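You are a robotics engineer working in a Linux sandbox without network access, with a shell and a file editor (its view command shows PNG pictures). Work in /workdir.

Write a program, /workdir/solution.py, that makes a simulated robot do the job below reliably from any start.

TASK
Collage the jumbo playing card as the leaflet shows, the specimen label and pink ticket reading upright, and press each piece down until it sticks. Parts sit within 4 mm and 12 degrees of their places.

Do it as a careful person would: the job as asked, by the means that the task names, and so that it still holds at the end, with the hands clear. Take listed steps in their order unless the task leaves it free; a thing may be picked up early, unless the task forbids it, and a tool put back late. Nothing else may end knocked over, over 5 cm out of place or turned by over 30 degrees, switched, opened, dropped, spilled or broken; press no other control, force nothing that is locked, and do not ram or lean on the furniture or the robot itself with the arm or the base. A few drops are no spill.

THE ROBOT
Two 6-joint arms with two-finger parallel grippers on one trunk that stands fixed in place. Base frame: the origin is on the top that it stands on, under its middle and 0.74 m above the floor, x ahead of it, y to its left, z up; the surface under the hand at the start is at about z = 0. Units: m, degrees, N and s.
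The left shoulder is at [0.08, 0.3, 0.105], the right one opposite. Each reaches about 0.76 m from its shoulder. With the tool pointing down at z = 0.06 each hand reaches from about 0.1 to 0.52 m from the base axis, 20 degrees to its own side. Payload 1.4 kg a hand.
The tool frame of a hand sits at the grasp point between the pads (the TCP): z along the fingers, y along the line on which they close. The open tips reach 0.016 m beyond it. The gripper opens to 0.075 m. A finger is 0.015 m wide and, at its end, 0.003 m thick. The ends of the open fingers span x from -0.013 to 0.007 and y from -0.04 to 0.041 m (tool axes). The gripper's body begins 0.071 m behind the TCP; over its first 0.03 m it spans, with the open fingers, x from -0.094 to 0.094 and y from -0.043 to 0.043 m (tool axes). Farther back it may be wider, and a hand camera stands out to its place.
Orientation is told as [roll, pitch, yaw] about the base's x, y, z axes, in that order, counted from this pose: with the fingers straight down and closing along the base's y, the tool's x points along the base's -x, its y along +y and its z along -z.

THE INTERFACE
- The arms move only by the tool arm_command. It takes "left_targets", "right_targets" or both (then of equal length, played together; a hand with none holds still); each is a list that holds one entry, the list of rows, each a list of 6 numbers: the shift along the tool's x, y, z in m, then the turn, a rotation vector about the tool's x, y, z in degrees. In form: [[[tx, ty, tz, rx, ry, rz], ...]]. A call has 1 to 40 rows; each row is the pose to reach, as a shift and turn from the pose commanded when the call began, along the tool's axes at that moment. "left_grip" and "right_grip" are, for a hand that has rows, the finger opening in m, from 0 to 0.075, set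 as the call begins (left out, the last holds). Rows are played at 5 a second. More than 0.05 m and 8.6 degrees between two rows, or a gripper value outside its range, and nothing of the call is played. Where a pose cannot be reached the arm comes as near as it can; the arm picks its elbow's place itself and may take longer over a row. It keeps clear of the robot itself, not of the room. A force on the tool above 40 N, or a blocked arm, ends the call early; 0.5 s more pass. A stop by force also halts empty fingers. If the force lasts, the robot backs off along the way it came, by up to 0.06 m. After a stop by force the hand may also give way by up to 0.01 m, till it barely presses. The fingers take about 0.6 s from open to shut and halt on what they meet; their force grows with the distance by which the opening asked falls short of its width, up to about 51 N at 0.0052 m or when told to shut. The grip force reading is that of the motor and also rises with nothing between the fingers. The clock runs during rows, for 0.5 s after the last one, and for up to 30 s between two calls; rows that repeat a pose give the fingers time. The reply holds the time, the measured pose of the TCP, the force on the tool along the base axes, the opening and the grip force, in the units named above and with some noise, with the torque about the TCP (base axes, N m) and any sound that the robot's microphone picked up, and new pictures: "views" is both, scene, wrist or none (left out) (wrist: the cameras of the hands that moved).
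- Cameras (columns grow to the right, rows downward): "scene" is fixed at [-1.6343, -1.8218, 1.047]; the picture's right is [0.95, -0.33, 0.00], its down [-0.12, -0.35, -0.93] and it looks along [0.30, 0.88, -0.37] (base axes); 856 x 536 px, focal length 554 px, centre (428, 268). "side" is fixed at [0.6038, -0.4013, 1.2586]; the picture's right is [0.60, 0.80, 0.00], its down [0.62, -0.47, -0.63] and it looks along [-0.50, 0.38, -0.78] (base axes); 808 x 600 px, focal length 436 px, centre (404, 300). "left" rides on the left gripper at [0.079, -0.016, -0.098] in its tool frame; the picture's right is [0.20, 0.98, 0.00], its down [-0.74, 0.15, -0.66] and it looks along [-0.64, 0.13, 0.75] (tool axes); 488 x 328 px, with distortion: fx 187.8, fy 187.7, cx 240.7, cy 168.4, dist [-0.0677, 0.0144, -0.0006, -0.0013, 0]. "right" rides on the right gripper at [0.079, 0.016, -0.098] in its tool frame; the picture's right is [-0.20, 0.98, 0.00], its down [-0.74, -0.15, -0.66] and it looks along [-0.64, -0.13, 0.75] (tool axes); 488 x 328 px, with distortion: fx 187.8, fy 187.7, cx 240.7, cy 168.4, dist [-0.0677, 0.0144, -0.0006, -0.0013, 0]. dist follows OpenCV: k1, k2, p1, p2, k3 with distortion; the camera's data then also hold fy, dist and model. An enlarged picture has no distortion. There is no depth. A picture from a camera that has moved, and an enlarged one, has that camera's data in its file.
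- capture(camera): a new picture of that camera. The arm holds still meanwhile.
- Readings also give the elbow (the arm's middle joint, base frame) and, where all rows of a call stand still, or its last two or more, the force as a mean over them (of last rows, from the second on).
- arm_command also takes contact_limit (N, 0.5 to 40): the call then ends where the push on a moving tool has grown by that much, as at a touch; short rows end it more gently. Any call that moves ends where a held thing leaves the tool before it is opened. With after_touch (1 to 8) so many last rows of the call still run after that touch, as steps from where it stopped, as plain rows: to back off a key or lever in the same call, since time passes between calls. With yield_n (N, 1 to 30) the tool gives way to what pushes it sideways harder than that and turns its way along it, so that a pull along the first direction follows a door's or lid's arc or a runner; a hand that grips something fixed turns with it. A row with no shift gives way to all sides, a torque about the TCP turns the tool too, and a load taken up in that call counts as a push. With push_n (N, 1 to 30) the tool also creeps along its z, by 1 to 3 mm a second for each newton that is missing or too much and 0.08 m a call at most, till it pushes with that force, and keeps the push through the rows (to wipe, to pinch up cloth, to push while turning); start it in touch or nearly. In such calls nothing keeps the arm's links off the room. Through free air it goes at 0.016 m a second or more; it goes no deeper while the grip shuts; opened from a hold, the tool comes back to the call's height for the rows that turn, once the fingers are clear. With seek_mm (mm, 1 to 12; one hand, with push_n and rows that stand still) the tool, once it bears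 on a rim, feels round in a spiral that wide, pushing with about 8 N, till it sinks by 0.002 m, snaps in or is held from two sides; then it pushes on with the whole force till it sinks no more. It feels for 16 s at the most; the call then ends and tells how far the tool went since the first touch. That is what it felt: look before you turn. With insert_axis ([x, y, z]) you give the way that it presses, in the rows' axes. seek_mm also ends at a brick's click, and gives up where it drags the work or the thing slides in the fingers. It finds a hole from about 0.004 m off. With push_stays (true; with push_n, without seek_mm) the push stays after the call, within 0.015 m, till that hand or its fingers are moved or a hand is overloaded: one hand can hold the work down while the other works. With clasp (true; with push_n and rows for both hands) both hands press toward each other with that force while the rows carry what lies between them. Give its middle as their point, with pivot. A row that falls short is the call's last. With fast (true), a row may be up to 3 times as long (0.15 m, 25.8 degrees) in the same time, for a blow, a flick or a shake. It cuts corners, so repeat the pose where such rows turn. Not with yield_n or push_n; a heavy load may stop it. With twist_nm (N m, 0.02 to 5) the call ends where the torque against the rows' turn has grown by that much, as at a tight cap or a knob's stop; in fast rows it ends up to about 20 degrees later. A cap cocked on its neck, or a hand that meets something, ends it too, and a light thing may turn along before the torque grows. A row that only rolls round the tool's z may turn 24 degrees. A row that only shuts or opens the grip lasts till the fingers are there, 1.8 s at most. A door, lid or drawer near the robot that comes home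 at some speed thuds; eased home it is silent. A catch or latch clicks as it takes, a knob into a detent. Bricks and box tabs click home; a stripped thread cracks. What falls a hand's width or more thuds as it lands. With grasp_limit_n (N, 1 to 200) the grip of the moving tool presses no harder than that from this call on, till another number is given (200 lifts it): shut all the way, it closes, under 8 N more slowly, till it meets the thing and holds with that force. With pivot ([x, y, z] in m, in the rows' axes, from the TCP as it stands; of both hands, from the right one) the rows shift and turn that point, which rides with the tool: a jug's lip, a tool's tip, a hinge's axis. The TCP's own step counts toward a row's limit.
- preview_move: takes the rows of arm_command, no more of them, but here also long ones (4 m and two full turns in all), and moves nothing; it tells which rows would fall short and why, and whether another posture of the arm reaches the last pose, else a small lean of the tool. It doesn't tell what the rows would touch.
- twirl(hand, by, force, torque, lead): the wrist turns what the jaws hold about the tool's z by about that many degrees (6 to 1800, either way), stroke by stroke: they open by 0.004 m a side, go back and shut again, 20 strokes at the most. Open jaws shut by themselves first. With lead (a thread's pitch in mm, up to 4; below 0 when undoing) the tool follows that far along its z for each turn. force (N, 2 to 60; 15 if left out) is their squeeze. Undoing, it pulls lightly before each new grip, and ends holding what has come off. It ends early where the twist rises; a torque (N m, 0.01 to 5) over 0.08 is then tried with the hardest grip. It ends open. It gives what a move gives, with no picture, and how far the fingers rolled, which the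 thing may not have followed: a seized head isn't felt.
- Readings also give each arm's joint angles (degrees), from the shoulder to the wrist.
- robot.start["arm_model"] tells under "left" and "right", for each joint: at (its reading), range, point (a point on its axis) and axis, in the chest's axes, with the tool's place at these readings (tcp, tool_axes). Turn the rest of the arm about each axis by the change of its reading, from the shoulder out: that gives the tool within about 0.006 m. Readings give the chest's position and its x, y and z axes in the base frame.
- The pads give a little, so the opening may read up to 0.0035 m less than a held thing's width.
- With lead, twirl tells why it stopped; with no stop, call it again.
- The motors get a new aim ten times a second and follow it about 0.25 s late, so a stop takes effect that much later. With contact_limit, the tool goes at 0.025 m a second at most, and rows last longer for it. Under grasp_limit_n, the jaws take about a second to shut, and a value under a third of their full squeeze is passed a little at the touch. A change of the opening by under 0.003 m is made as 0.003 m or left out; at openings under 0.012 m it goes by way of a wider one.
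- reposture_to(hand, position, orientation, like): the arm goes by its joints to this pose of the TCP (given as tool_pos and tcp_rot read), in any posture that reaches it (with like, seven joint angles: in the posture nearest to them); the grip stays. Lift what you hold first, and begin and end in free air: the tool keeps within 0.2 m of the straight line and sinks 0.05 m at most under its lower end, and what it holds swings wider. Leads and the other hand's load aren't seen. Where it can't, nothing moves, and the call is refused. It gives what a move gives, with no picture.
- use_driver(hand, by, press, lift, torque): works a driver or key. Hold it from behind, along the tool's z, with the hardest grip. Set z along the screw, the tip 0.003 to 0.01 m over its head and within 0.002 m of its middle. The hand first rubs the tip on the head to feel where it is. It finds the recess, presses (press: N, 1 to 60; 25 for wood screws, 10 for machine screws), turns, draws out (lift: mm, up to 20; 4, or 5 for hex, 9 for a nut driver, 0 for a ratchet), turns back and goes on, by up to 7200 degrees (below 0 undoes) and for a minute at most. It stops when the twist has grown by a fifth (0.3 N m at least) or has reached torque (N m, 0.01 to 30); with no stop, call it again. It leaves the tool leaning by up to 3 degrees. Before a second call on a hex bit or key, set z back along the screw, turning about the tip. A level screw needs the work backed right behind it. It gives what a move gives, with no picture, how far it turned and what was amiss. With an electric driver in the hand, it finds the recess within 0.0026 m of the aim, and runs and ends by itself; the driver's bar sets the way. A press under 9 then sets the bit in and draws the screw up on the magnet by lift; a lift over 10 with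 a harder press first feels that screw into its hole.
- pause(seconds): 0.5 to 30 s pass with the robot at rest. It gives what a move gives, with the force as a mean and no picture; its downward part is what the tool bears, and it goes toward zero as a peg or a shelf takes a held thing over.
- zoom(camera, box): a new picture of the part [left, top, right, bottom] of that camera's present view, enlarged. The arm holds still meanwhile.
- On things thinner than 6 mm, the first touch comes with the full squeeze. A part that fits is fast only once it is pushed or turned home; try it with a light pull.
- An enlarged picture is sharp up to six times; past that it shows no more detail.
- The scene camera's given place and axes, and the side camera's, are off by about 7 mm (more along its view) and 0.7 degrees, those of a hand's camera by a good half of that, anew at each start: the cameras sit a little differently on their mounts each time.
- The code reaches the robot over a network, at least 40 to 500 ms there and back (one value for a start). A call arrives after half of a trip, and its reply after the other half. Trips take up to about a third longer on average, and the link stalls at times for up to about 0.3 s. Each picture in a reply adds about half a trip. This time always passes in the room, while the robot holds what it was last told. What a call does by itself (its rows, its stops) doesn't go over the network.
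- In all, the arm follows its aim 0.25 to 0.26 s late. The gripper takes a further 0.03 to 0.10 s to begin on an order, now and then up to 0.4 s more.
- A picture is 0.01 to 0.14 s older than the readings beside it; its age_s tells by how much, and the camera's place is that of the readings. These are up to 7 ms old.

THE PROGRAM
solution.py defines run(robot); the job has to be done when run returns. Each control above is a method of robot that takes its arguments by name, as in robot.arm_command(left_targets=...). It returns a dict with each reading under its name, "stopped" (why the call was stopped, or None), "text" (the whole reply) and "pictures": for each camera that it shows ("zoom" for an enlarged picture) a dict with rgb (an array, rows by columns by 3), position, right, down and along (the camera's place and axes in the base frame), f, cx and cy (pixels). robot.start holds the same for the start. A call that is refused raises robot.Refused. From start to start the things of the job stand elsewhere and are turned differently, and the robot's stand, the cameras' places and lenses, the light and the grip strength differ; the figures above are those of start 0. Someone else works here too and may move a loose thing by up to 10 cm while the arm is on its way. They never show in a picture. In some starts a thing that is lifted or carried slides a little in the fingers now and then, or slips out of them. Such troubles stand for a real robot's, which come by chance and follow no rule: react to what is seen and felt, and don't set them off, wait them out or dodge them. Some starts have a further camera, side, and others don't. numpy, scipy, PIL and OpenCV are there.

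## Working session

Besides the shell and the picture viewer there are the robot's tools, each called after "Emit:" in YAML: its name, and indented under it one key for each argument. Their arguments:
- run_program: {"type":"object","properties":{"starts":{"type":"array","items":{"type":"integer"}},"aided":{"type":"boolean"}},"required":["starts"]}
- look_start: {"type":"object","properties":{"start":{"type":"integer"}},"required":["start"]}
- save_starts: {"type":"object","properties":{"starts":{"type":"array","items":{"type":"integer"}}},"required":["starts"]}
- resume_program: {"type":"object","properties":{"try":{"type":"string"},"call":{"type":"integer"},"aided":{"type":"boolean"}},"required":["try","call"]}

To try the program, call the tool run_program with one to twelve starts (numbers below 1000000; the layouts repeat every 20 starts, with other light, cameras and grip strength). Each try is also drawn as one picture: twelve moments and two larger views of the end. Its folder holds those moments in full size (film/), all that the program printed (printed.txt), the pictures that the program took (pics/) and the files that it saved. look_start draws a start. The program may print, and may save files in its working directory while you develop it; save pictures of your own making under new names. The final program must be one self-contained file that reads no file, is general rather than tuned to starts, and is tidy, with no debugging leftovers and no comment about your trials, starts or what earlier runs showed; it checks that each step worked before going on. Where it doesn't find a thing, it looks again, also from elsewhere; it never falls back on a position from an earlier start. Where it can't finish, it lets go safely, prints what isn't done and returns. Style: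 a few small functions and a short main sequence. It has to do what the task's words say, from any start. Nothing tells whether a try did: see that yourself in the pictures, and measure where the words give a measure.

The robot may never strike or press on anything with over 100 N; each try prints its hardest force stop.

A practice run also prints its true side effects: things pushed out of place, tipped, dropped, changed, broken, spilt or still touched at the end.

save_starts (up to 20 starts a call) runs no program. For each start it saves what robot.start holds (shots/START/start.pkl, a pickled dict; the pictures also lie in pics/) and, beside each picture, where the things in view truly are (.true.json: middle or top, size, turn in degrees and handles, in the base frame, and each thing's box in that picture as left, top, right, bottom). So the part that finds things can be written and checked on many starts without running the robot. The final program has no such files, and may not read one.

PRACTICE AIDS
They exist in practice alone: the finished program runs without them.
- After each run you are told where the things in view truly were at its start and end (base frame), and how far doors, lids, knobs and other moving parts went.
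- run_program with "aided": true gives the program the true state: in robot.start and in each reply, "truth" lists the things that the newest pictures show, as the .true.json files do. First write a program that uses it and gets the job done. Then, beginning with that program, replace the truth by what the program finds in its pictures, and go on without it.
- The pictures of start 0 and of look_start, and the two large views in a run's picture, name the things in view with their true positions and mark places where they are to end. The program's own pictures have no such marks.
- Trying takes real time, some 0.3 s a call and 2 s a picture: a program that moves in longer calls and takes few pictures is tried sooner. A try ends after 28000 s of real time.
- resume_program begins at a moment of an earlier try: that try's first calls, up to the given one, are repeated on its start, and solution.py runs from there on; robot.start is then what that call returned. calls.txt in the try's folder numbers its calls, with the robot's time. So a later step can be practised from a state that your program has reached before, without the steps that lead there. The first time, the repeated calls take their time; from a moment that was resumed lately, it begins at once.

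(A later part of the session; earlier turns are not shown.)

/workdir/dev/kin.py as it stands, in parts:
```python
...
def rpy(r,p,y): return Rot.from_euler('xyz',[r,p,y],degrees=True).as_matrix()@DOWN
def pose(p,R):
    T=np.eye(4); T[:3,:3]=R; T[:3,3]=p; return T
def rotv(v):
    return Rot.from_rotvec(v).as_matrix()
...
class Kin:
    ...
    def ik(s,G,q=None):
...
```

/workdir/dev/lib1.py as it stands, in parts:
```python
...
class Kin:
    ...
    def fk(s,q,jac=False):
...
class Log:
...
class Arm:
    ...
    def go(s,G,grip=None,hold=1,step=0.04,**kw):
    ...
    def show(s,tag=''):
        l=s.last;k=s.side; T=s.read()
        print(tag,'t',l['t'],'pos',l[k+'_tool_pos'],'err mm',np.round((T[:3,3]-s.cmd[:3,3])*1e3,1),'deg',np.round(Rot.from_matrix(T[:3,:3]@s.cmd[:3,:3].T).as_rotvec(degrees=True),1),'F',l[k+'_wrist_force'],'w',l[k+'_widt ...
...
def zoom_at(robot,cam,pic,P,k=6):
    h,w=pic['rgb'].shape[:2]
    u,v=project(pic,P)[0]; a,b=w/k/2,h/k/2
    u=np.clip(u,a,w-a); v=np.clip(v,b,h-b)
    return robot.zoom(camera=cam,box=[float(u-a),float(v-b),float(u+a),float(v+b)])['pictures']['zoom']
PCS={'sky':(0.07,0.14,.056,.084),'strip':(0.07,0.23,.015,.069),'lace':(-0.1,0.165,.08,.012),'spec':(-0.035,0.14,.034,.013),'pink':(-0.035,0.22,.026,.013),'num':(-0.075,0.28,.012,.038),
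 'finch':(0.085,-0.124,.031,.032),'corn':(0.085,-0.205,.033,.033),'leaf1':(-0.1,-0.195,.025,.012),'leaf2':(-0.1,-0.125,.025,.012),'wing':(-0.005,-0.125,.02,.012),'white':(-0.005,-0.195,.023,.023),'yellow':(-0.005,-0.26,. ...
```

Emit:
run_program:
  starts: [14]

```text
start 14: the program crashed; ended at 26 s after 31 calls; force stops 0; side effects: none; picture: runs/005_start14/film.png
truly, at the start (base frame, m): sky panel middle [0.435, 0.16, 0.02], turned -90.0 degrees; blue script strip middle [0.435, 0.25, 0.02], turned -90.0 degrees; lace border middle [0.265, 0.185, 0.02], turned -90.0 degrees; specimen label middle [0.33, 0.16, 0.02], turned -90.0 degrees; pink ticket middle [0.33, 0.24, 0.02], turned -90.0 degrees; finch cutout middle [0.45, -0.104, 0.02], turned -90.0 degrees; large cornflower middle [0.45, -0.185, 0.02], turned -90.0 degrees; bird number label middle [0.29, 0.3, 0.02], turned 0.0 degrees; wing cutout middle [0.36, -0.105, 0.02], turned -70.0 degrees; small white flower middle [0.36, -0.175, 0.02], turned -90.0 degrees; yellow flower center middle [0.36, -0.24, 0.02], turned -90.0 degrees; king of clubs card middle [0.365, 0.02, 0.011], turned -90.0 degrees; collage project board middle [0.365, 0.02, 0.009], turned -90.0 degrees; collage leaflet middle [0.635, 0.02, 0.133], turned -90.0 degrees
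truly, at the end (base frame, m): sky panel middle [0.435, 0.16, 0.02], turned -90.0 degrees; blue script strip middle [0.435, 0.25, 0.02], turned -90.0 degrees; lace border middle [0.265, 0.185, 0.02], turned -90.0 degrees; specimen label middle [0.33, 0.16, 0.02], turned -90.0 degrees; pink ticket middle [0.33, 0.24, 0.02], turned -90.0 degrees; finch cutout middle [0.45, -0.104, 0.02], turned -90.0 degrees; large cornflower middle [0.45, -0.185, 0.02], turned -90.0 degrees; bird number label middle [0.29, 0.3, 0.02], turned 0.0 degrees; wing cutout middle [0.36, -0.105, 0.02], turned -70.0 degrees; small white flower middle [0.36, -0.175, 0.02], turned -90.0 degrees; yellow flower center middle [0.36, -0.24, 0.02], turned -90.0 degrees; king of clubs card middle [0.365, 0.02, 0.011], turned -90.0 degrees; collage project board middle [0.365, 0.02, 0.009], turned -90.0 degrees; collage leaflet middle [0.635, 0.02, 0.133], turned -90.0 degrees; green ink cube middle [0.455, -0.28, -0.37], turned -90.0 degrees
sky t 1.6 pos [0.4591, 0.1583, 0.0797] err mm [-0.9 -1.7  4.7] deg [-0.6 -0.5 -0.9] F [-6.9, 2.2, -3.0] w 0.075 0.0 None
strip t 3.2 pos [0.4599, 0.2493, 0.0692] err mm [-0.1 -0.7 -5.8] deg [0.1 1.2 0.8] F [6.2, -0.6, 0.9] w 0.075 0.1 None
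lace t 5.2 pos [0.2907, 0.1841, 0.0751] err mm [ 0.7 -0.9  0.1] deg [ 0.   0.8 -0.8] F [3.1, -1.6, 0.8] w 0.075 0.0 None
spec t 6.5 pos [0.3529, 0.1582, 0.0767] err mm [-2.1 -1.8  1.7] deg [-0.5 -0.5 -0.4] F [-3.7, 1.6, -1.4] w 0.075 0.0 None
pink t 7.9 pos [0.3552, 0.2394, 0.0734] err mm [ 0.2 -0.6 -1.6] deg [0.3 0.8 0.9] F [3.9, -0.7, 1.5] w 0.075 0.1 None
num t 9.2 pos [0.316, 0.2994, 0.0751] err mm [ 1.  -0.6  0.1] deg [0.3 0.6 0.8] F [2.5, -0.4, 1.3] w 0.075 0.0 None
UNREACHABLE [ 0.475 -0.104  0.075] [23.1169 56.0869 34.6669 89.2369 90.0038 23.1185]
finch t 11.5 pos [0.4517, -0.1014, 0.0677] err mm [1.7 2.6 7.7] deg [ 1.2 -1.   0.8] F [-3.5, -2.1, -0.2] w 0.075 0.0 None
corn t 13.1 pos [0.4744, -0.1835, 0.0686] err mm [-0.6  1.5 -6.4] deg [ 0.1  0.7 -0.8] F [-1.5, 0.5, -1.3] w 0.075 0.0 None
leaf1 t 15.0 pos [0.2818, -0.1772, 0.0688] err mm [-8.2 -2.2 -6.2] deg [-0.4  2.2  0.7] F [0.2, 0.4, -0.5] w 0.075 0.0 None
leaf2 t 16.4 pos [0.2872, -0.1057, 0.0748] err mm [-2.8 -0.7 -0.2] deg [ 0.6 -0.2  1. ] F [-3.2, -2.2, -1.5] w 0.075 0.0 None
wing t 17.9 pos [0.3834, -0.1039, 0.0769] err mm [-1.6  1.1  1.9] deg [ 0.6 -0.6 -0.5] F [-4.7, -1.3, -1.7] w 0.075 0.0 None
white t 19.4 pos [0.3857, -0.1746, 0.0708] err mm [ 0.7  0.4 -4.2] deg [-0.2  0.9 -0.8] F [3.6, 1.3, 0.9] w 0.075 0.0 None
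yellow t 20.8 pos [0.3854, -0.2399, 0.071] err mm [ 0.4  0.1 -4. ] deg [-0.3  1.  -0.8] F [5.0, 1.1, 0.7] w 0.075 0.0 None
card t 23.4 pos [0.385, 0.0186, 0.0741] err mm [ 0.  -1.4  4.1] deg [-0.8 -0.6 -0.8] F [-4.5, 4.0, -2.5] w 0.075 0.0 None
UNREACHABLE [0.385 0.02  0.07 ] [40.9234 58.7352 29.3164 91.9547 90.0049 40.9237]
card t 20.8 pos [0.3854, -0.2399, 0.071] err mm [ 0.4  0.1 -4. ] deg [-0.3  1.  -0.8] F [5.0, 1.1, 0.7] w 0.075 0.0 None
Traceback (most recent call last):
  File "solution.py", line 110, in run
    pic=r['pictures'][s]
        ~^^^^^^^^^^^^
TypeError: 'NoneType' object is not subscriptable
```

```bash
cd /workdir/runs/005_start14; ls pics | tr '\n' ' '; python3 -c "
import cv2,numpy as np,glob
f=sorted(glob.glob('pics/*_zoom.png'))
a=[cv2.resize(cv2.imread(x)[::-1,::-1],(488,328)) for x in f]
print(len(a))
cv2.imwrite('/tmp/a0.png',np.vstack([np.hstack(a[i:i+3]) for i in (0,3,6)]))
a+=[a[0]*0]*2
cv2.imwrite('/tmp/a1.png',np.vstack([np.hstack(a[i:i+3]) for i in (9,12,15)]))
"
```

```text
000_left.json 000_left.png 000_right.json 000_right.png 000_scene.json 000_scene.png 000_side.json 000_side.png 001_left.json 001_left.png 002_zoom.json 002_zoom.png 003_left.json 003_left.png 004_zoom.json 004_zoom.png 005_left.json 005_left.png 007_zoom.json 007_zoom.png 008_left.json 008_left.png 009_zoom.json 009_zoom.png 010_left.json 010_left.png 011_zoom.json 011_zoom.png 012_left.json 012_left.png 013_zoom.json 013_zoom.png 014_right.json 014_right.png 016_zoom.json 016_zoom.png 017_right.json 017_right.png 018_zoom.json 018_zoom.png 019_right.json 019_right.png 020_zoom.json 020_zoom.png 021_right.json 021_right.png 022_zoom.json 022_zoom.png 023_right.json 023_right.png 025_zoom.json 025_zoom.png 026_right.json 026_right.png 027_zoom.json 027_zoom.png 028_right.json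 028_right.png 029_zoom.json 029_zoom.png 030_left.json 030_left.png 032_zoom.json 032_zoom.png 033_zoom.json 033_zoom.png 034_zoom.json 034_zoom.png 16
```

View /tmp/a0.png

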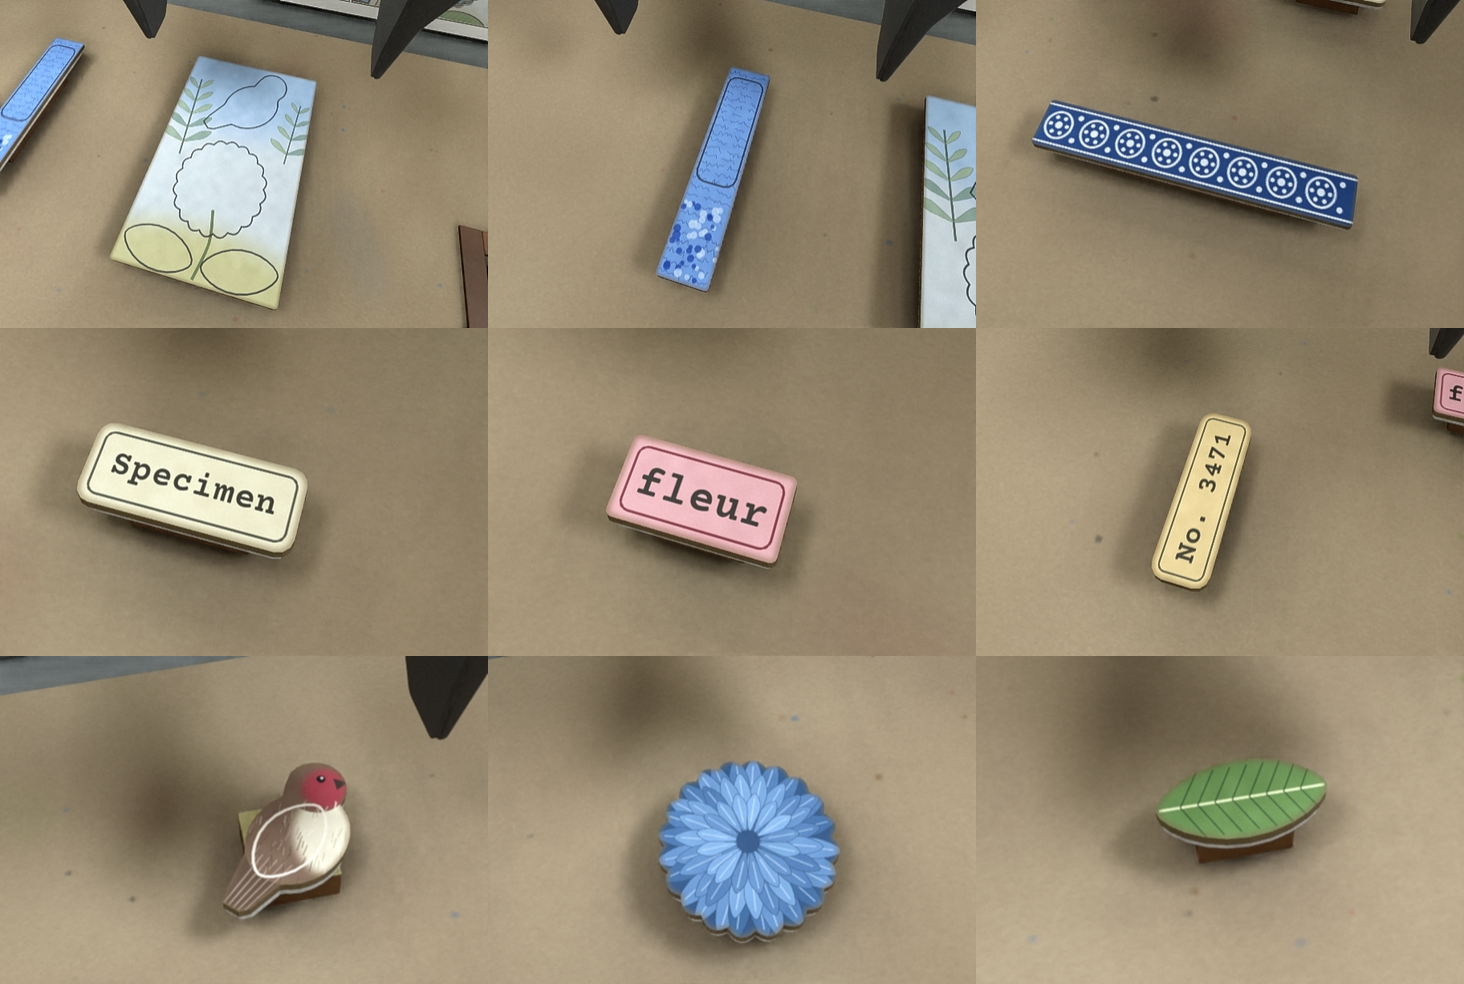

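View /tmp/a1.png

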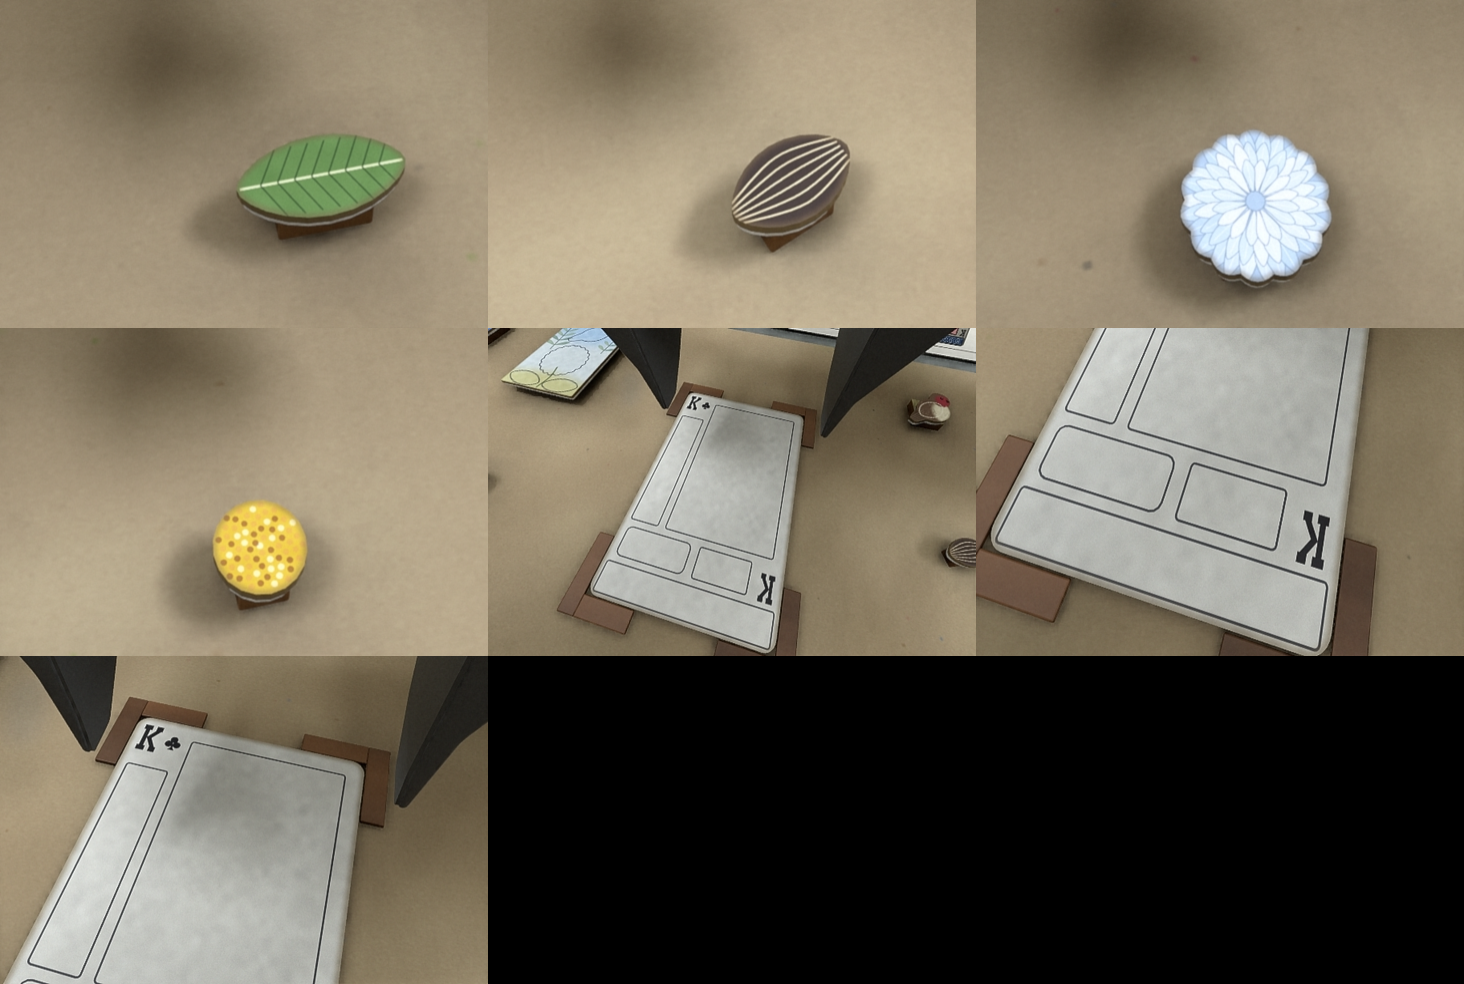

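```bash
cd /workdir/dev && cat > logs.py <<'E'
import pickle,glob,json,cv2,os
from kin import *
np.set_printoptions(precision=4,suppress=True,linewidth=220)
def load(run):
    out=[];f=open(run+'/log.pkl','rb')
    while True:
        try: out.append(pickle.load(f))
        except EOFError: return out
def read(r,s): return pose(r[s+'_tool_pos'],rpy(*r[s+'_tcp_rot']))
def qread(r,s): return np.array(r[s+'_joint angles'])[J]
def pics(run):
    """(call, tag, side, pic, last reading)"""
    L=load(run); files=sorted(glob.glob(run+'/pics/*.png')); out=[]; last=L[0][4]; it=[f for f in files if not os.path.basename(f).startswith('000')]
    for n,tag,name,kw,r in L:
        if 'left_tool_pos' in r: last=r
        for c,p in r['pictures'].items():
            if n==0: f=run+f'/pics/000_{c}.png'
            else:
                f=[x for x in it if x.endswith(f'_{c}.png')][0]; it.remove(f)
            p=dict(p); p['rgb']=cv2.imread(f)[...,::-1].copy()
            out.append((n,tag,kw.get('camera',c),p,last))
    return out
E
cat > t2.py <<'E'
from logs import *
L=load('../runs/005_start14'); st=L[0][4]
K={s:Kin(st,s) for s in('left','right')}; cmd={s:read(st,s) for s in K}; prev={s:qread(st,s) for s in K}
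for n,tag,name,kw,r in L:
    if name!='arm_command': 
        if n<3: print(r.keys())
        continue
    for s in K:
        if s+'_targets' in kw:
            w=np.array(kw[s+'_targets'][0][-1]); cmd[s]=cmd[s]@pose(w[:3],rotv(np.radians(w[3:])))
            q,_=K[s].ik(cmd[s]); q=np.degrees(q); qr=np.degrees(K[s].ik(read(r,s))[0])
            print(s,tag.ljust(6),'move',np.round(q-prev[s],1),'err',np.round(qr-q,2)); prev[s]=qr
E
python3 t2.py
```

```text
dict_keys(['stopped', 'text', 't', 'left_tool_pos', 'left_tcp_rot', 'left_wrist_force', 'left_torque', 'left_width', 'left_gripper_force', 'left_joint angles', 'left_elbow', 'right_tool_pos', 'right_tcp_rot', 'right_wrist_force', 'right_torque', 'right_width', 'right_gripper_force', 'right_joint angles', 'right_elbow', 'chest position', 'chest axes', 'pictures', 'arm_model'])
left sky    move [ 16.9  22.5 -26.4   3.2   0.6  16.7] err [ 0.16 -0.82  0.3  -0.13 -0.43 -0.74]
dict_keys(['stopped', 'text', '2.10 times; it has an f, cx and cy of its own', 'pictures'])
left strip  move [-11.2  -5.5  10.6  -4.5   0.4 -10.3] err [-0.01  1.42 -0.87  0.66 -0.05  0.79]
left lace   move [ 16.3 -36.3  50.5 -15.4   0.1  15.5] err [ 0.05  0.95 -0.95  0.74 -0.3  -0.75]
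left spec   move [ -0.4  14.  -17.9   3.1   0.3   0.4] err [ 0.31 -0.92  0.79 -0.53 -0.27 -0.09]
left pink   move [-12.7  -4.    5.8  -1.2   0.3 -12.3] err [ 0.05  0.88 -0.64  0.6   0.14  0.95]
left num    move [-10.1 -10.5  12.4  -2.7  -0.1 -11. ] err [ 0.16  0.77 -0.79  0.62  0.29  0.96]
right finch  move [ 23.9  24.8 -26.2   0.3   0.6  23.5] err [ 0.02 -0.77 -0.51 -0.11 -0.7  -0.78]
right corn   move [-10.3   0.4  -2.3   3.3   0.7  -9.5] err [ 0.02  0.52  0.64 -0.52 -0.28  0.82]
right leaf1  move [ 10.4 -43.9  64.5 -21.3   0.3   9.6] err [ 0.07  0.58  1.21  0.38 -0.52 -0.64]
right leaf2  move [ 10.8   6.9 -10.2   1.2   0.5  11.6] err [ 0.1  -0.93  1.19 -0.77 -0.38 -0.9 ]
right wing   move [ -7.7  19.4 -27.6   8.7   0.4  -6.7] err [ 0.09 -1.15  1.28 -0.94 -0.24  0.59]
right white  move [-9.2 -5.5  8.9 -2.6  0.2 -9.7] err [-0.11  1.15 -0.57  0.34 -0.11  0.69]
right yellow move [ -9.4  -4.7   5.7  -1.9   0.1 -10.2] err [-0.03  1.19 -0.59  0.44  0.12  0.77]
left card   move [ 37.   38.9 -56.3  16.7  -0.3  36.2] err [ 0.1  -0.83  0.42 -0.55 -0.29 -0.71]
left card   move [-37.3 -25.5  32.   -5.5   0.3 -36.5] err [-0.01  1.18 -0.21 -0.56  0.49  0.89]
```

```bash
cd /workdir && cat dev/lib1.py - > solution.py <<'E'
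def run(robot):
    robot=Log(robot)
    B=np.array([0.315,0.02])
    A={s:Arm(robot,s) for s in('left','right')}
    views={'left':[((0.11,0.19),['sky','strip','spec','pink']),((-0.02,0.21),['spec','pink','num','lace']),((0.07,0.07),['card','sky','spec']),((0.03,0.0),['card','cardA','cardB'])],
           'right':[((0.11,-0.16),['finch','corn','wing','white']),((0.02,-0.22),['yellow','white','wing','corn']),((-0.05,-0.15),['leaf1','leaf2','wing','white']),((0.06,-0.07),['card','finch','wing']),((0.03,0.0),['card','cardA','cardB'])]}
    for s,a in A.items():
        for (dx,dy),names in views[s]:
            robot.tag='wide'
            r=a.go(pose([B[0]+dx,B[1]+dy,0.075],rpy(0,0,0)),views='wrist')
            if r is None: continue
            a.show(s); pic=r['pictures'][s]
            for n in names:
                robot.tag=n
                if n.startswith('card'):
                    o,k={'card':(0,1.6),'cardA':(-0.035,2.8),'cardB':(0.03,3)}[n]
                    zoom_at(robot,s,pic,[B[0]+o,B[1],0.012],k); continue
                px,py,w,h=PCS[n]
                zoom_at(robot,s,pic,np.r_[B+[px,py],0.022],min(5.5,1.7*0.15/(h+0.035),2.5*0.15/(w+0.04)))
        a.go(pose([0.38,0.3*(1 if s=='left' else -1),0.11],rpy(0,0,0)))
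    a=A['right']; robot.tag='above'
    r=a.go(pose([0.44,-0.13,0.14],rpy(0,-15,0)),views='wrist'); a.show('above')
    zoom_at(robot,'right',r['pictures']['right'],[0.515,-0.135,0.04],3)
    zoom_at(robot,'right',r['pictures']['right'],[0.515,-0.03,0.04],3)
    robot.tag='side'
    r=a.go(pose([0.36,-0.14,0.075],rpy(0,-50,0)),views='wrist'); a.show('side')
    zoom_at(robot,'right',r['pictures']['right'],[0.40,-0.145,0.02],2.5)
    a.go(pose([0.38,-0.3,0.11],rpy(0,0,0)))
    a=A['left']; robot.tag='fric'
    G=pose([B[0]+0.02,B[1],0.06],rpy(0,0,0)); a.go(G); q0=a.K.ik(G)[0]
    seq=list(np.arange(0,2.1,0.25))+list(np.arange(2,-2.1,-0.25))+list(np.arange(-2,0.1,0.5))+[3,-3,1.5,-1.5,0,0]
    for v in seq:
        a.go(a.K.fk(q0+np.radians(v)*np.array([1,-1,1,1,1,1])),hold=0)
E
```

```text
(no output)
```

Emit:
run_program:
  starts: [11]

```text
start 11: the program ran to its end; ended at 64 s after 87 calls; force stops 0; side effects: none; picture: runs/006_start11/film.png
truly, at the start (base frame, m): sky panel middle [0.385, 0.16, 0.02], turned -90.0 degrees; blue script strip middle [0.385, 0.25, 0.02], turned -90.0 degrees; lace border middle [0.215, 0.185, 0.02], turned -90.0 degrees; finch cutout middle [0.4, -0.104, 0.02], turned -90.0 degrees; large cornflower middle [0.4, -0.185, 0.02], turned -90.0 degrees; small white flower middle [0.31, -0.175, 0.02], turned -90.0 degrees; king of clubs card middle [0.315, 0.02, 0.011], turned -90.0 degrees; collage project board middle [0.315, 0.02, 0.009], turned -90.0 degrees; collage leaflet middle [0.585, 0.02, 0.133], turned -90.0 degrees
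truly, at the end (base frame, m): sky panel middle [0.385, 0.16, 0.02], turned -90.0 degrees; blue script strip middle [0.385, 0.25, 0.02], turned -90.0 degrees; lace border middle [0.215, 0.185, 0.02], turned -90.0 degrees; specimen label middle [0.28, 0.16, 0.02], turned -90.0 degrees; pink ticket middle [0.28, 0.24, 0.02], turned -90.0 degrees; finch cutout middle [0.4, -0.104, 0.02], turned -90.0 degrees; large cornflower middle [0.4, -0.185, 0.02], turned -90.0 degrees; wing cutout middle [0.31, -0.105, 0.02], turned -70.0 degrees; small white flower middle [0.31, -0.175, 0.02], turned -90.0 degrees; yellow flower center middle [0.31, -0.24, 0.02], turned -90.0 degrees; king of clubs card middle [0.315, 0.02, 0.011], turned -90.0 degrees; collage project board middle [0.315, 0.02, 0.009], turned -90.0 degrees; collage leaflet middle [0.585, 0.02, 0.133], turned -90.0 degrees
left t 1.4 pos [0.4194, 0.2108, 0.077] err mm [-5.6  0.8  2. ] deg [-0.4  0.8 -0.8] F [-4.4, 1.3, -1.5] w 0.0751 0.1 None
left t 3.7 pos [0.2969, 0.2298, 0.0755] err mm [ 1.9 -0.2  0.5] deg [-0.3  0.9 -0.3] F [2.6, 0.0, 1.2] w 0.0751 0.0 None
left t 6.2 pos [0.3855, 0.0895, 0.0776] err mm [ 0.5 -0.5  2.6] deg [-0.9 -0.6 -0.6] F [-5.0, 3.0, -1.1] w 0.0751 0.0 None
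left t 8.2 pos [0.3438, 0.0205, 0.0774] err mm [-1.2  0.5  2.4] deg [-0.8 -0.3 -0.8] F [-4.5, 4.0, -0.8] w 0.0751 0.0 None
right t 12.9 pos [0.4187, -0.1418, 0.0786] err mm [-6.3 -1.8  3.6] deg [0.6 0.7 0.7] F [-3.5, -2.1, -1.0] w 0.0751 0.1 None
right t 15.0 pos [0.3337, -0.197, 0.0746] err mm [-1.3  3.  -0.4] deg [ 0.2  1.1 -0.5] F [3.2, 2.4, 1.0] w 0.0751 0.0 None
right t 17.1 pos [0.2645, -0.1292, 0.0743] err mm [-0.5  0.8 -0.7] deg [-0.   1.1  0.7] F [3.7, 1.4, 0.5] w 0.0751 0.0 None
right t 19.4 pos [0.3743, -0.0491, 0.0777] err mm [-0.7  0.9  2.7] deg [ 1.  -0.5  0.3] F [-4.9, -4.2, -2.4] w 0.0751 0.2 None
right t 21.1 pos [0.3437, 0.0225, 0.0779] err mm [-1.3  2.5  2.9] deg [ 0.9 -0.3  0.9] F [-4.6, -4.8, -2.2] w 0.0751 0.0 None
above t 26.1 pos [0.4367, -0.1304, 0.1436] err mm [-3.3 -0.4  3.6] deg [0.7 0.2 0.8] F [-5.2, -3.0, -3.6] w 0.0751 0.1 None
side t 28.3 pos [0.3587, -0.142, 0.0722] err mm [-1.3 -2.  -2.8] deg [-0.7  1.8  0.7] F [3.1, 1.0, 0.3] w 0.0751 0.1 None
```

```bash
cd /workdir/dev && cat > t3.py <<'E'
from logs import *
run='../runs/006_start11'
P=pics(run)
a=[cv2.resize(p['rgb'][::-1,::-1,::-1],(732,492),interpolation=cv2.INTER_CUBIC) for n,t,c,p,r in P if t in('above','side') and 'dist' not in p]
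a+=[cv2.resize(p['rgb'][::-1,::-1,::-1],(732,492)) for n,t,c,p,r in P if t in('side') and 'dist' in p]
cv2.imwrite('/tmp/a0.png',np.vstack([np.hstack(a[:2]),np.hstack(a[2:4])]))
L=load(run); st=L[0][4]
K={s:Kin(st,s) for s in('left','right')}; cmd={s:read(st,s) for s in K}; q0=None
for n,tag,name,kw,r in L:
    if name!='arm_command': continue
    for s in K:
        if s+'_targets' in kw:
            w=np.array(kw[s+'_targets'][0][-1]); cmd[s]=cmd[s]@pose(w[:3],rotv(np.radians(w[3:])))
            q,_=K[s].ik(cmd[s]); q=np.degrees(q); qr=np.degrees(K[s].ik(read(r,s))[0])
            if tag=='fric':
                if q0 is None: q0=q
                print(r['t'],'cmd',np.round(q-q0,2),'got',np.round(qr-q0,2),r['left_wrist_force'])
E
python3 t3.py
```

```text
33.1 cmd [0. 0. 0. 0. 0. 0.] got [ 0.02 -0.66  0.52 -0.54 -0.48 -0.88] [-3.9, 3.2, -1.9]
33.9 cmd [ 0. -0.  0. -0. -0.  0.] got [ 0.01 -0.66  0.53 -0.54 -0.48 -0.58] [-4.3, 2.9, -1.4]
34.7 cmd [ 0.25 -0.25  0.25  0.25  0.25  0.25] got [ 0.1  -0.69  0.55 -0.54 -0.47 -0.4 ] [-1.0, 0.3, -0.1]
35.5 cmd [ 0.5 -0.5  0.5  0.5  0.5  0.5] got [ 0.23 -0.61  0.35  0.28 -0.28 -0.16] [-1.7, 1.3, -0.1]
36.4 cmd [ 0.75 -0.75  0.75  0.75  0.75  0.75] got [ 0.38 -0.7   0.47  0.22  0.14  0.18] [0.5, -0.8, 0.4]
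37.3 cmd [ 1. -1.  1.  1.  1.  1.] got [ 0.52 -0.7   0.83  0.22  0.23  0.32] [1.5, -1.2, 0.5]
38.1 cmd [ 1.25 -1.25  1.25  1.25  1.25  1.25] got [ 0.87 -0.79  0.93  0.32  0.66  0.78] [2.8, -0.8, 1.6]
38.9 cmd [ 1.5 -1.5  1.5  1.5  1.5  1.5] got [ 1.02 -0.8   0.95  0.81  0.76  0.83] [3.0, -2.9, 1.1]
39.7 cmd [ 1.75 -1.75  1.75  1.75  1.75  1.75] got [ 1.34 -0.76  0.85  1.27  1.06  0.95] [3.5, -3.4, 1.1]
40.5 cmd [ 2. -2.  2.  2.  2.  2.] got [ 1.67 -0.74  0.89  1.71  1.42  1.49] [3.8, -3.2, 0.3]
41.3 cmd [ 2. -2.  2.  2.  2.  2.] got [ 1.67 -0.82  1.    1.75  1.49  1.59] [3.7, -2.6, 0.8]
42.1 cmd [ 1.75 -1.75  1.75  1.75  1.75  1.75] got [ 1.67 -0.79  0.97  1.75  1.49  1.59] [2.9, -2.2, 0.4]
42.9 cmd [ 1.5 -1.5  1.5  1.5  1.5  1.5] got [ 1.45 -0.83  1.08  1.61  1.42  1.57] [1.4, -1.9, 0.6]
43.7 cmd [ 1.25 -1.25  1.25  1.25  1.25  1.25] got [ 1.37 -0.71  0.93  1.71  1.35  1.48] [0.5, -0.9, 0.6]
44.5 cmd [ 1. -1.  1.  1.  1.  1.] got [ 1.05 -0.73  0.94  1.58  1.35  1.47] [1.1, -1.4, 0.8]
45.4 cmd [ 0.75 -0.75  0.75  0.75  0.75  0.75] got [ 1.03 -0.73  0.93  1.58  1.35  1.45] [-1.7, 0.5, -1.6]
46.2 cmd [ 0.5 -0.5  0.5  0.5  0.5  0.5] got [ 0.85 -0.66  0.81  1.28  1.13  0.96] [-1.7, 1.2, -0.6]
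47.0 cmd [ 0.25 -0.25  0.25  0.25  0.25  0.25] got [ 0.39 -0.67  0.86  1.05  0.63  0.79] [-2.9, 1.1, -0.7]
47.8 cmd [ 0. -0.  0. -0. -0.  0.] got [ 0.28 -0.64  0.51  0.95  0.47  0.58] [-4.2, 3.4, -0.5]
48.6 cmd [-0.25  0.25 -0.25 -0.25 -0.25 -0.25] got [ 0.07 -0.62  0.34  0.33  0.36  0.17] [-2.5, 1.5, -0.7]
49.4 cmd [-0.5  0.5 -0.5 -0.5 -0.5 -0.5] got [-0.33 -0.61  0.15  0.04 -0.03 -0.03] [-1.5, 1.0, 0.2]
50.2 cmd [-0.75  0.75 -0.75 -0.75 -0.75 -0.75] got [-0.4  -0.41  0.12 -0.06 -0.09 -0.1 ] [-5.1, 2.1, -1.2]
51.0 cmd [-1.  1. -1. -1. -1. -1.] got [-0.86 -0.02 -0.2  -0.18 -0.45 -0.26] [-3.7, 3.7, -1.1]
51.9 cmd [-1.25  1.25 -1.25 -1.25 -1.25 -1.25] got [-0.94  0.16 -0.52 -0.46 -0.49 -0.54] [-4.0, 2.9, -1.4]
52.7 cmd [-1.5  1.5 -1.5 -1.5 -1.5 -1.5] got [-1.17  0.49 -0.7  -0.78 -0.86 -0.97] [-3.6, 2.9, -0.6]
53.5 cmd [-1.75  1.75 -1.75 -1.75 -1.75 -1.75] got [-1.54  0.78 -1.23 -0.86 -1.25 -1.13] [-4.5, 3.6, -0.3]
54.3 cmd [-2.  2. -2. -2. -2. -2.] got [-1.64  1.07 -1.5  -1.22 -1.36 -1.53] [-4.0, 3.1, -1.4]
55.1 cmd [-2.  2. -2. -2. -2. -2.] got [-1.63  1.08 -1.52 -1.28 -1.3  -1.62] [-3.4, 2.5, -1.2]
55.9 cmd [-1.5  1.5 -1.5 -1.5 -1.5 -1.5] got [-1.54  1.04 -1.49 -1.28 -1.3  -1.53] [-0.6, 0.6, 0.3]
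56.7 cmd [-1.  1. -1. -1. -1. -1.] got [-1.35  0.98 -1.46 -1.25 -1.3  -1.54] [1.9, -2.0, 1.3]
57.5 cmd [-0.5  0.5 -0.5 -0.5 -0.5 -0.5] got [-0.79  1.01 -1.21 -0.92 -1.01 -0.88] [1.2, -1.4, -1.0]
58.3 cmd [ 0. -0.  0. -0. -0.  0.] got [-0.4   0.9  -1.04 -0.37 -0.75 -0.69] [3.2, -2.5, 1.4]
59.1 cmd [ 3. -3.  3.  3.  3.  3.] got [ 2.9  -1.6   2.35  2.23  1.86  1.92] [3.4, -3.2, -0.3]
60.2 cmd [-3.  3. -3. -3. -3. -3.] got [-2.84  1.67 -1.41 -2.37 -1.63 -1.83] [-4.2, 3.7, -0.9]
61.2 cmd [ 1.5 -1.5  1.5  1.5  1.5  1.5] got [1.62 0.03 0.93 0.71 0.52 0.51] [3.7, -3.6, 0.5]
62.1 cmd [-1.5  1.5 -1.5 -1.5 -1.5 -1.5] got [-1.29  0.33 -1.11 -0.58 -0.67 -0.59] [-2.3, 2.2, 0.0]
62.9 cmd [ 0. -0.  0. -0. -0.  0.] got [-0.2   0.28 -0.95 -0.63 -0.6  -0.6 ] [2.5, -1.7, 0.7]
63.7 cmd [ 0. -0.  0. -0. -0.  0.] got [-0.24  0.24 -0.87 -0.46 -0.51 -0.64] [1.4, -1.8, 0.7]
```

View /tmp/a0.png

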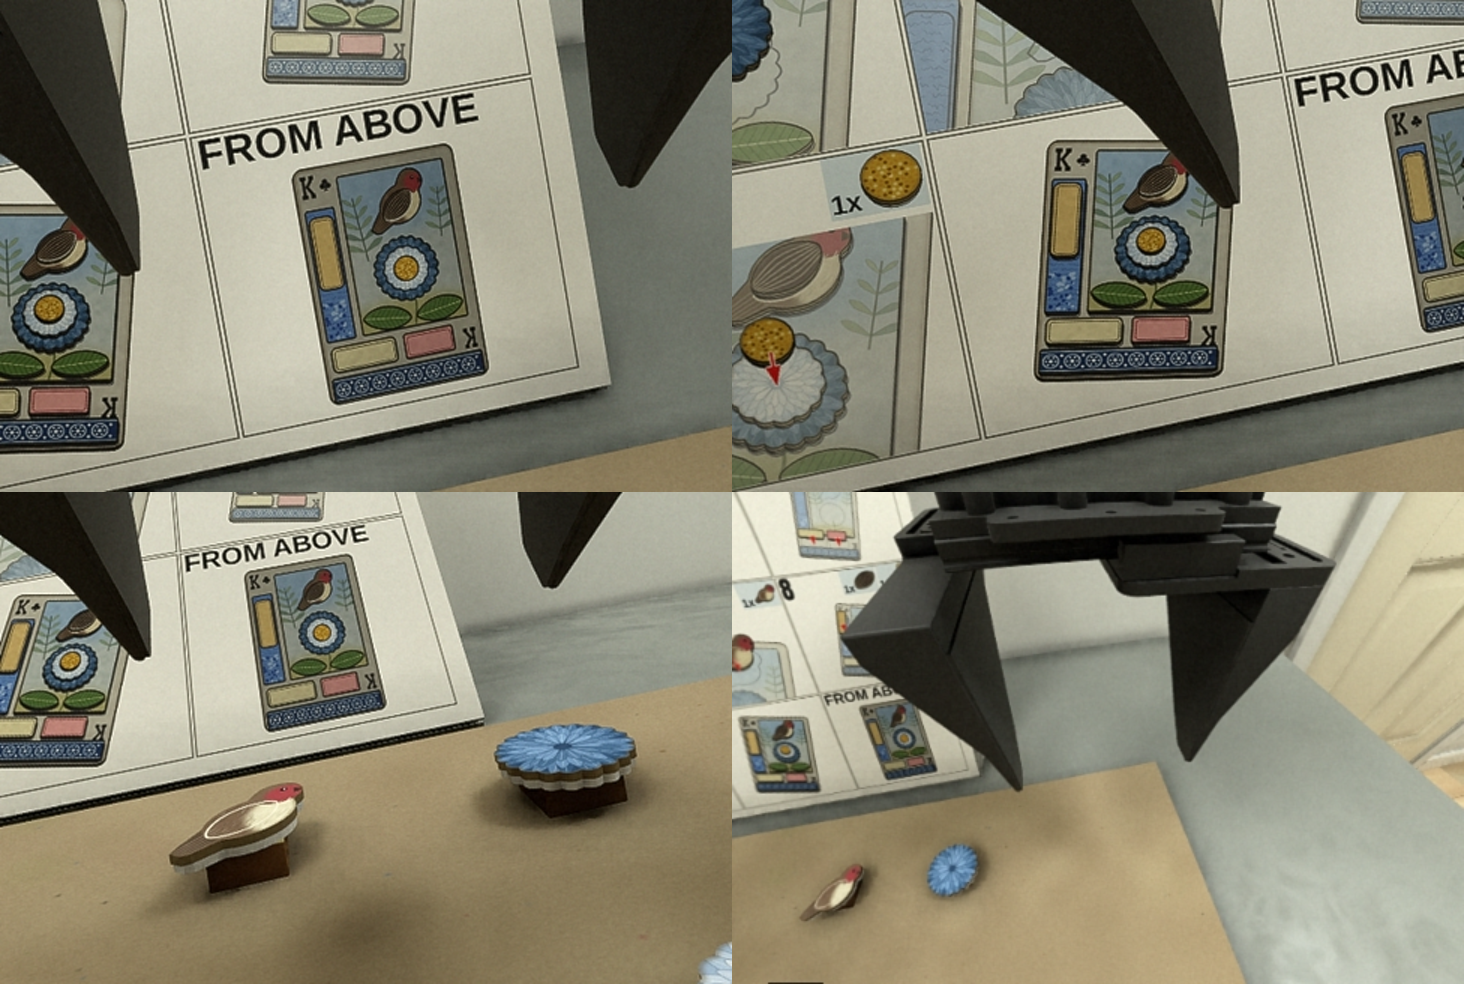

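```bash
cd /workdir/dev && cat > t4.py <<'E'
from logs import *
for run in ['../runs/005_start14','../runs/006_start11']:
  L=load(run); st=L[0][4]
  K={s:Kin(st,s) for s in('left','right')}; cmd={s:read(st,s) for s in K}; X={s:[] for s in K};Y={s:[] for s in K}
  for n,tag,name,kw,r in L:
    if name!='arm_command': continue
    for s in K:
        if s+'_targets' in kw:
            w=np.array(kw[s+'_targets'][0][-1]); cmd[s]=cmd[s]@pose(w[:3],rotv(np.radians(w[3:])))
            q,_=K[s].ik(cmd[s]); qr=K[s].ik(read(r,s))[0]
            _,Jm=K[s].fk(qr,True)
            X[s].append(qr-q); Y[s].append(Jm.T@np.r_[r[s+'_wrist_force'],r[s+'_torque']])
  for s in K:
    x=np.array(X[s]);y=np.array(Y[s])
    print(run,s,len(x))
    for j in range(6):
        p=np.polyfit(x[:,j],y[:,j],1); print('  j',j,p,'res',np.std(y[:,j]-np.polyval(p,x[:,j])).round(3),'std',y[:,j].std().round(3))
E
python3 t4.py
```

```text
../runs/005_start14 left 8
  j 0 [23.438 -0.008] res 0.06 std 0.072
  j 1 [-39.7868   0.3727] res 0.279 std 0.707
  j 2 [118.8566   0.4463] res 0.584 std 1.428
  j 3 [-75.639   0.113] res 0.729 std 1.044
  j 4 [-3.8945 -0.0247] res 0.054 std 0.058
  j 5 [ 6.0578 -0.0482] res 0.073 std 0.109
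../runs/005_start14 right 7
  j 0 [102.7646   0.103 ] res 0.151 std 0.196
  j 1 [-19.3372   0.2109] res 0.259 std 0.408
  j 2 [53.7387 -0.1341] res 0.786 std 1.109
  j 3 [-71.8266  -0.0769] res 0.469 std 0.819
  j 4 [-1.1106 -0.0552] res 0.062 std 0.062
  j 5 [ 6.9146 -0.0318] res 0.054 std 0.105
../runs/006_start11 left 43
  j 0 [26.9686  0.0803] res 0.184 std 0.221
  j 1 [-25.5464   0.0678] res 0.336 std 0.505
  j 2 [88.8154  0.1899] res 0.463 std 1.172
  j 3 [42.0687  0.1514] res 0.771 std 0.907
  j 4 [ 1.1999 -0.0172] res 0.078 std 0.079
  j 5 [-1.189  -0.0187] res 0.094 std 0.095
../runs/006_start11 right 9
  j 0 [25.3946  0.02  ] res 0.163 std 0.2
  j 1 [-26.0032   0.4079] res 0.39 std 0.558
  j 2 [85.6096  0.3267] res 0.659 std 1.341
  j 3 [-52.5073   0.6611] res 0.602 std 0.965
  j 4 [-3.867 -0.022] res 0.136 std 0.142
  j 5 [ 7.1975 -0.0368] res 0.102 std 0.139
```

```bash
cd /workdir/dev && cat > t5.py <<'E'
import pickle,cv2,numpy as np
rows=[]
for s in range(0,12):
    st=pickle.load(open(f'../shots/{s}/start.pkl','rb'))
    rows.append(st['pictures']['left']['rgb'][::-1,::-1,::-1])
cv2.imwrite('/tmp/a0.png',np.vstack([np.hstack(rows[i:i+3]) for i in range(0,12,3)]))
E
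python3 t5.py
```

```text
(no output)
```

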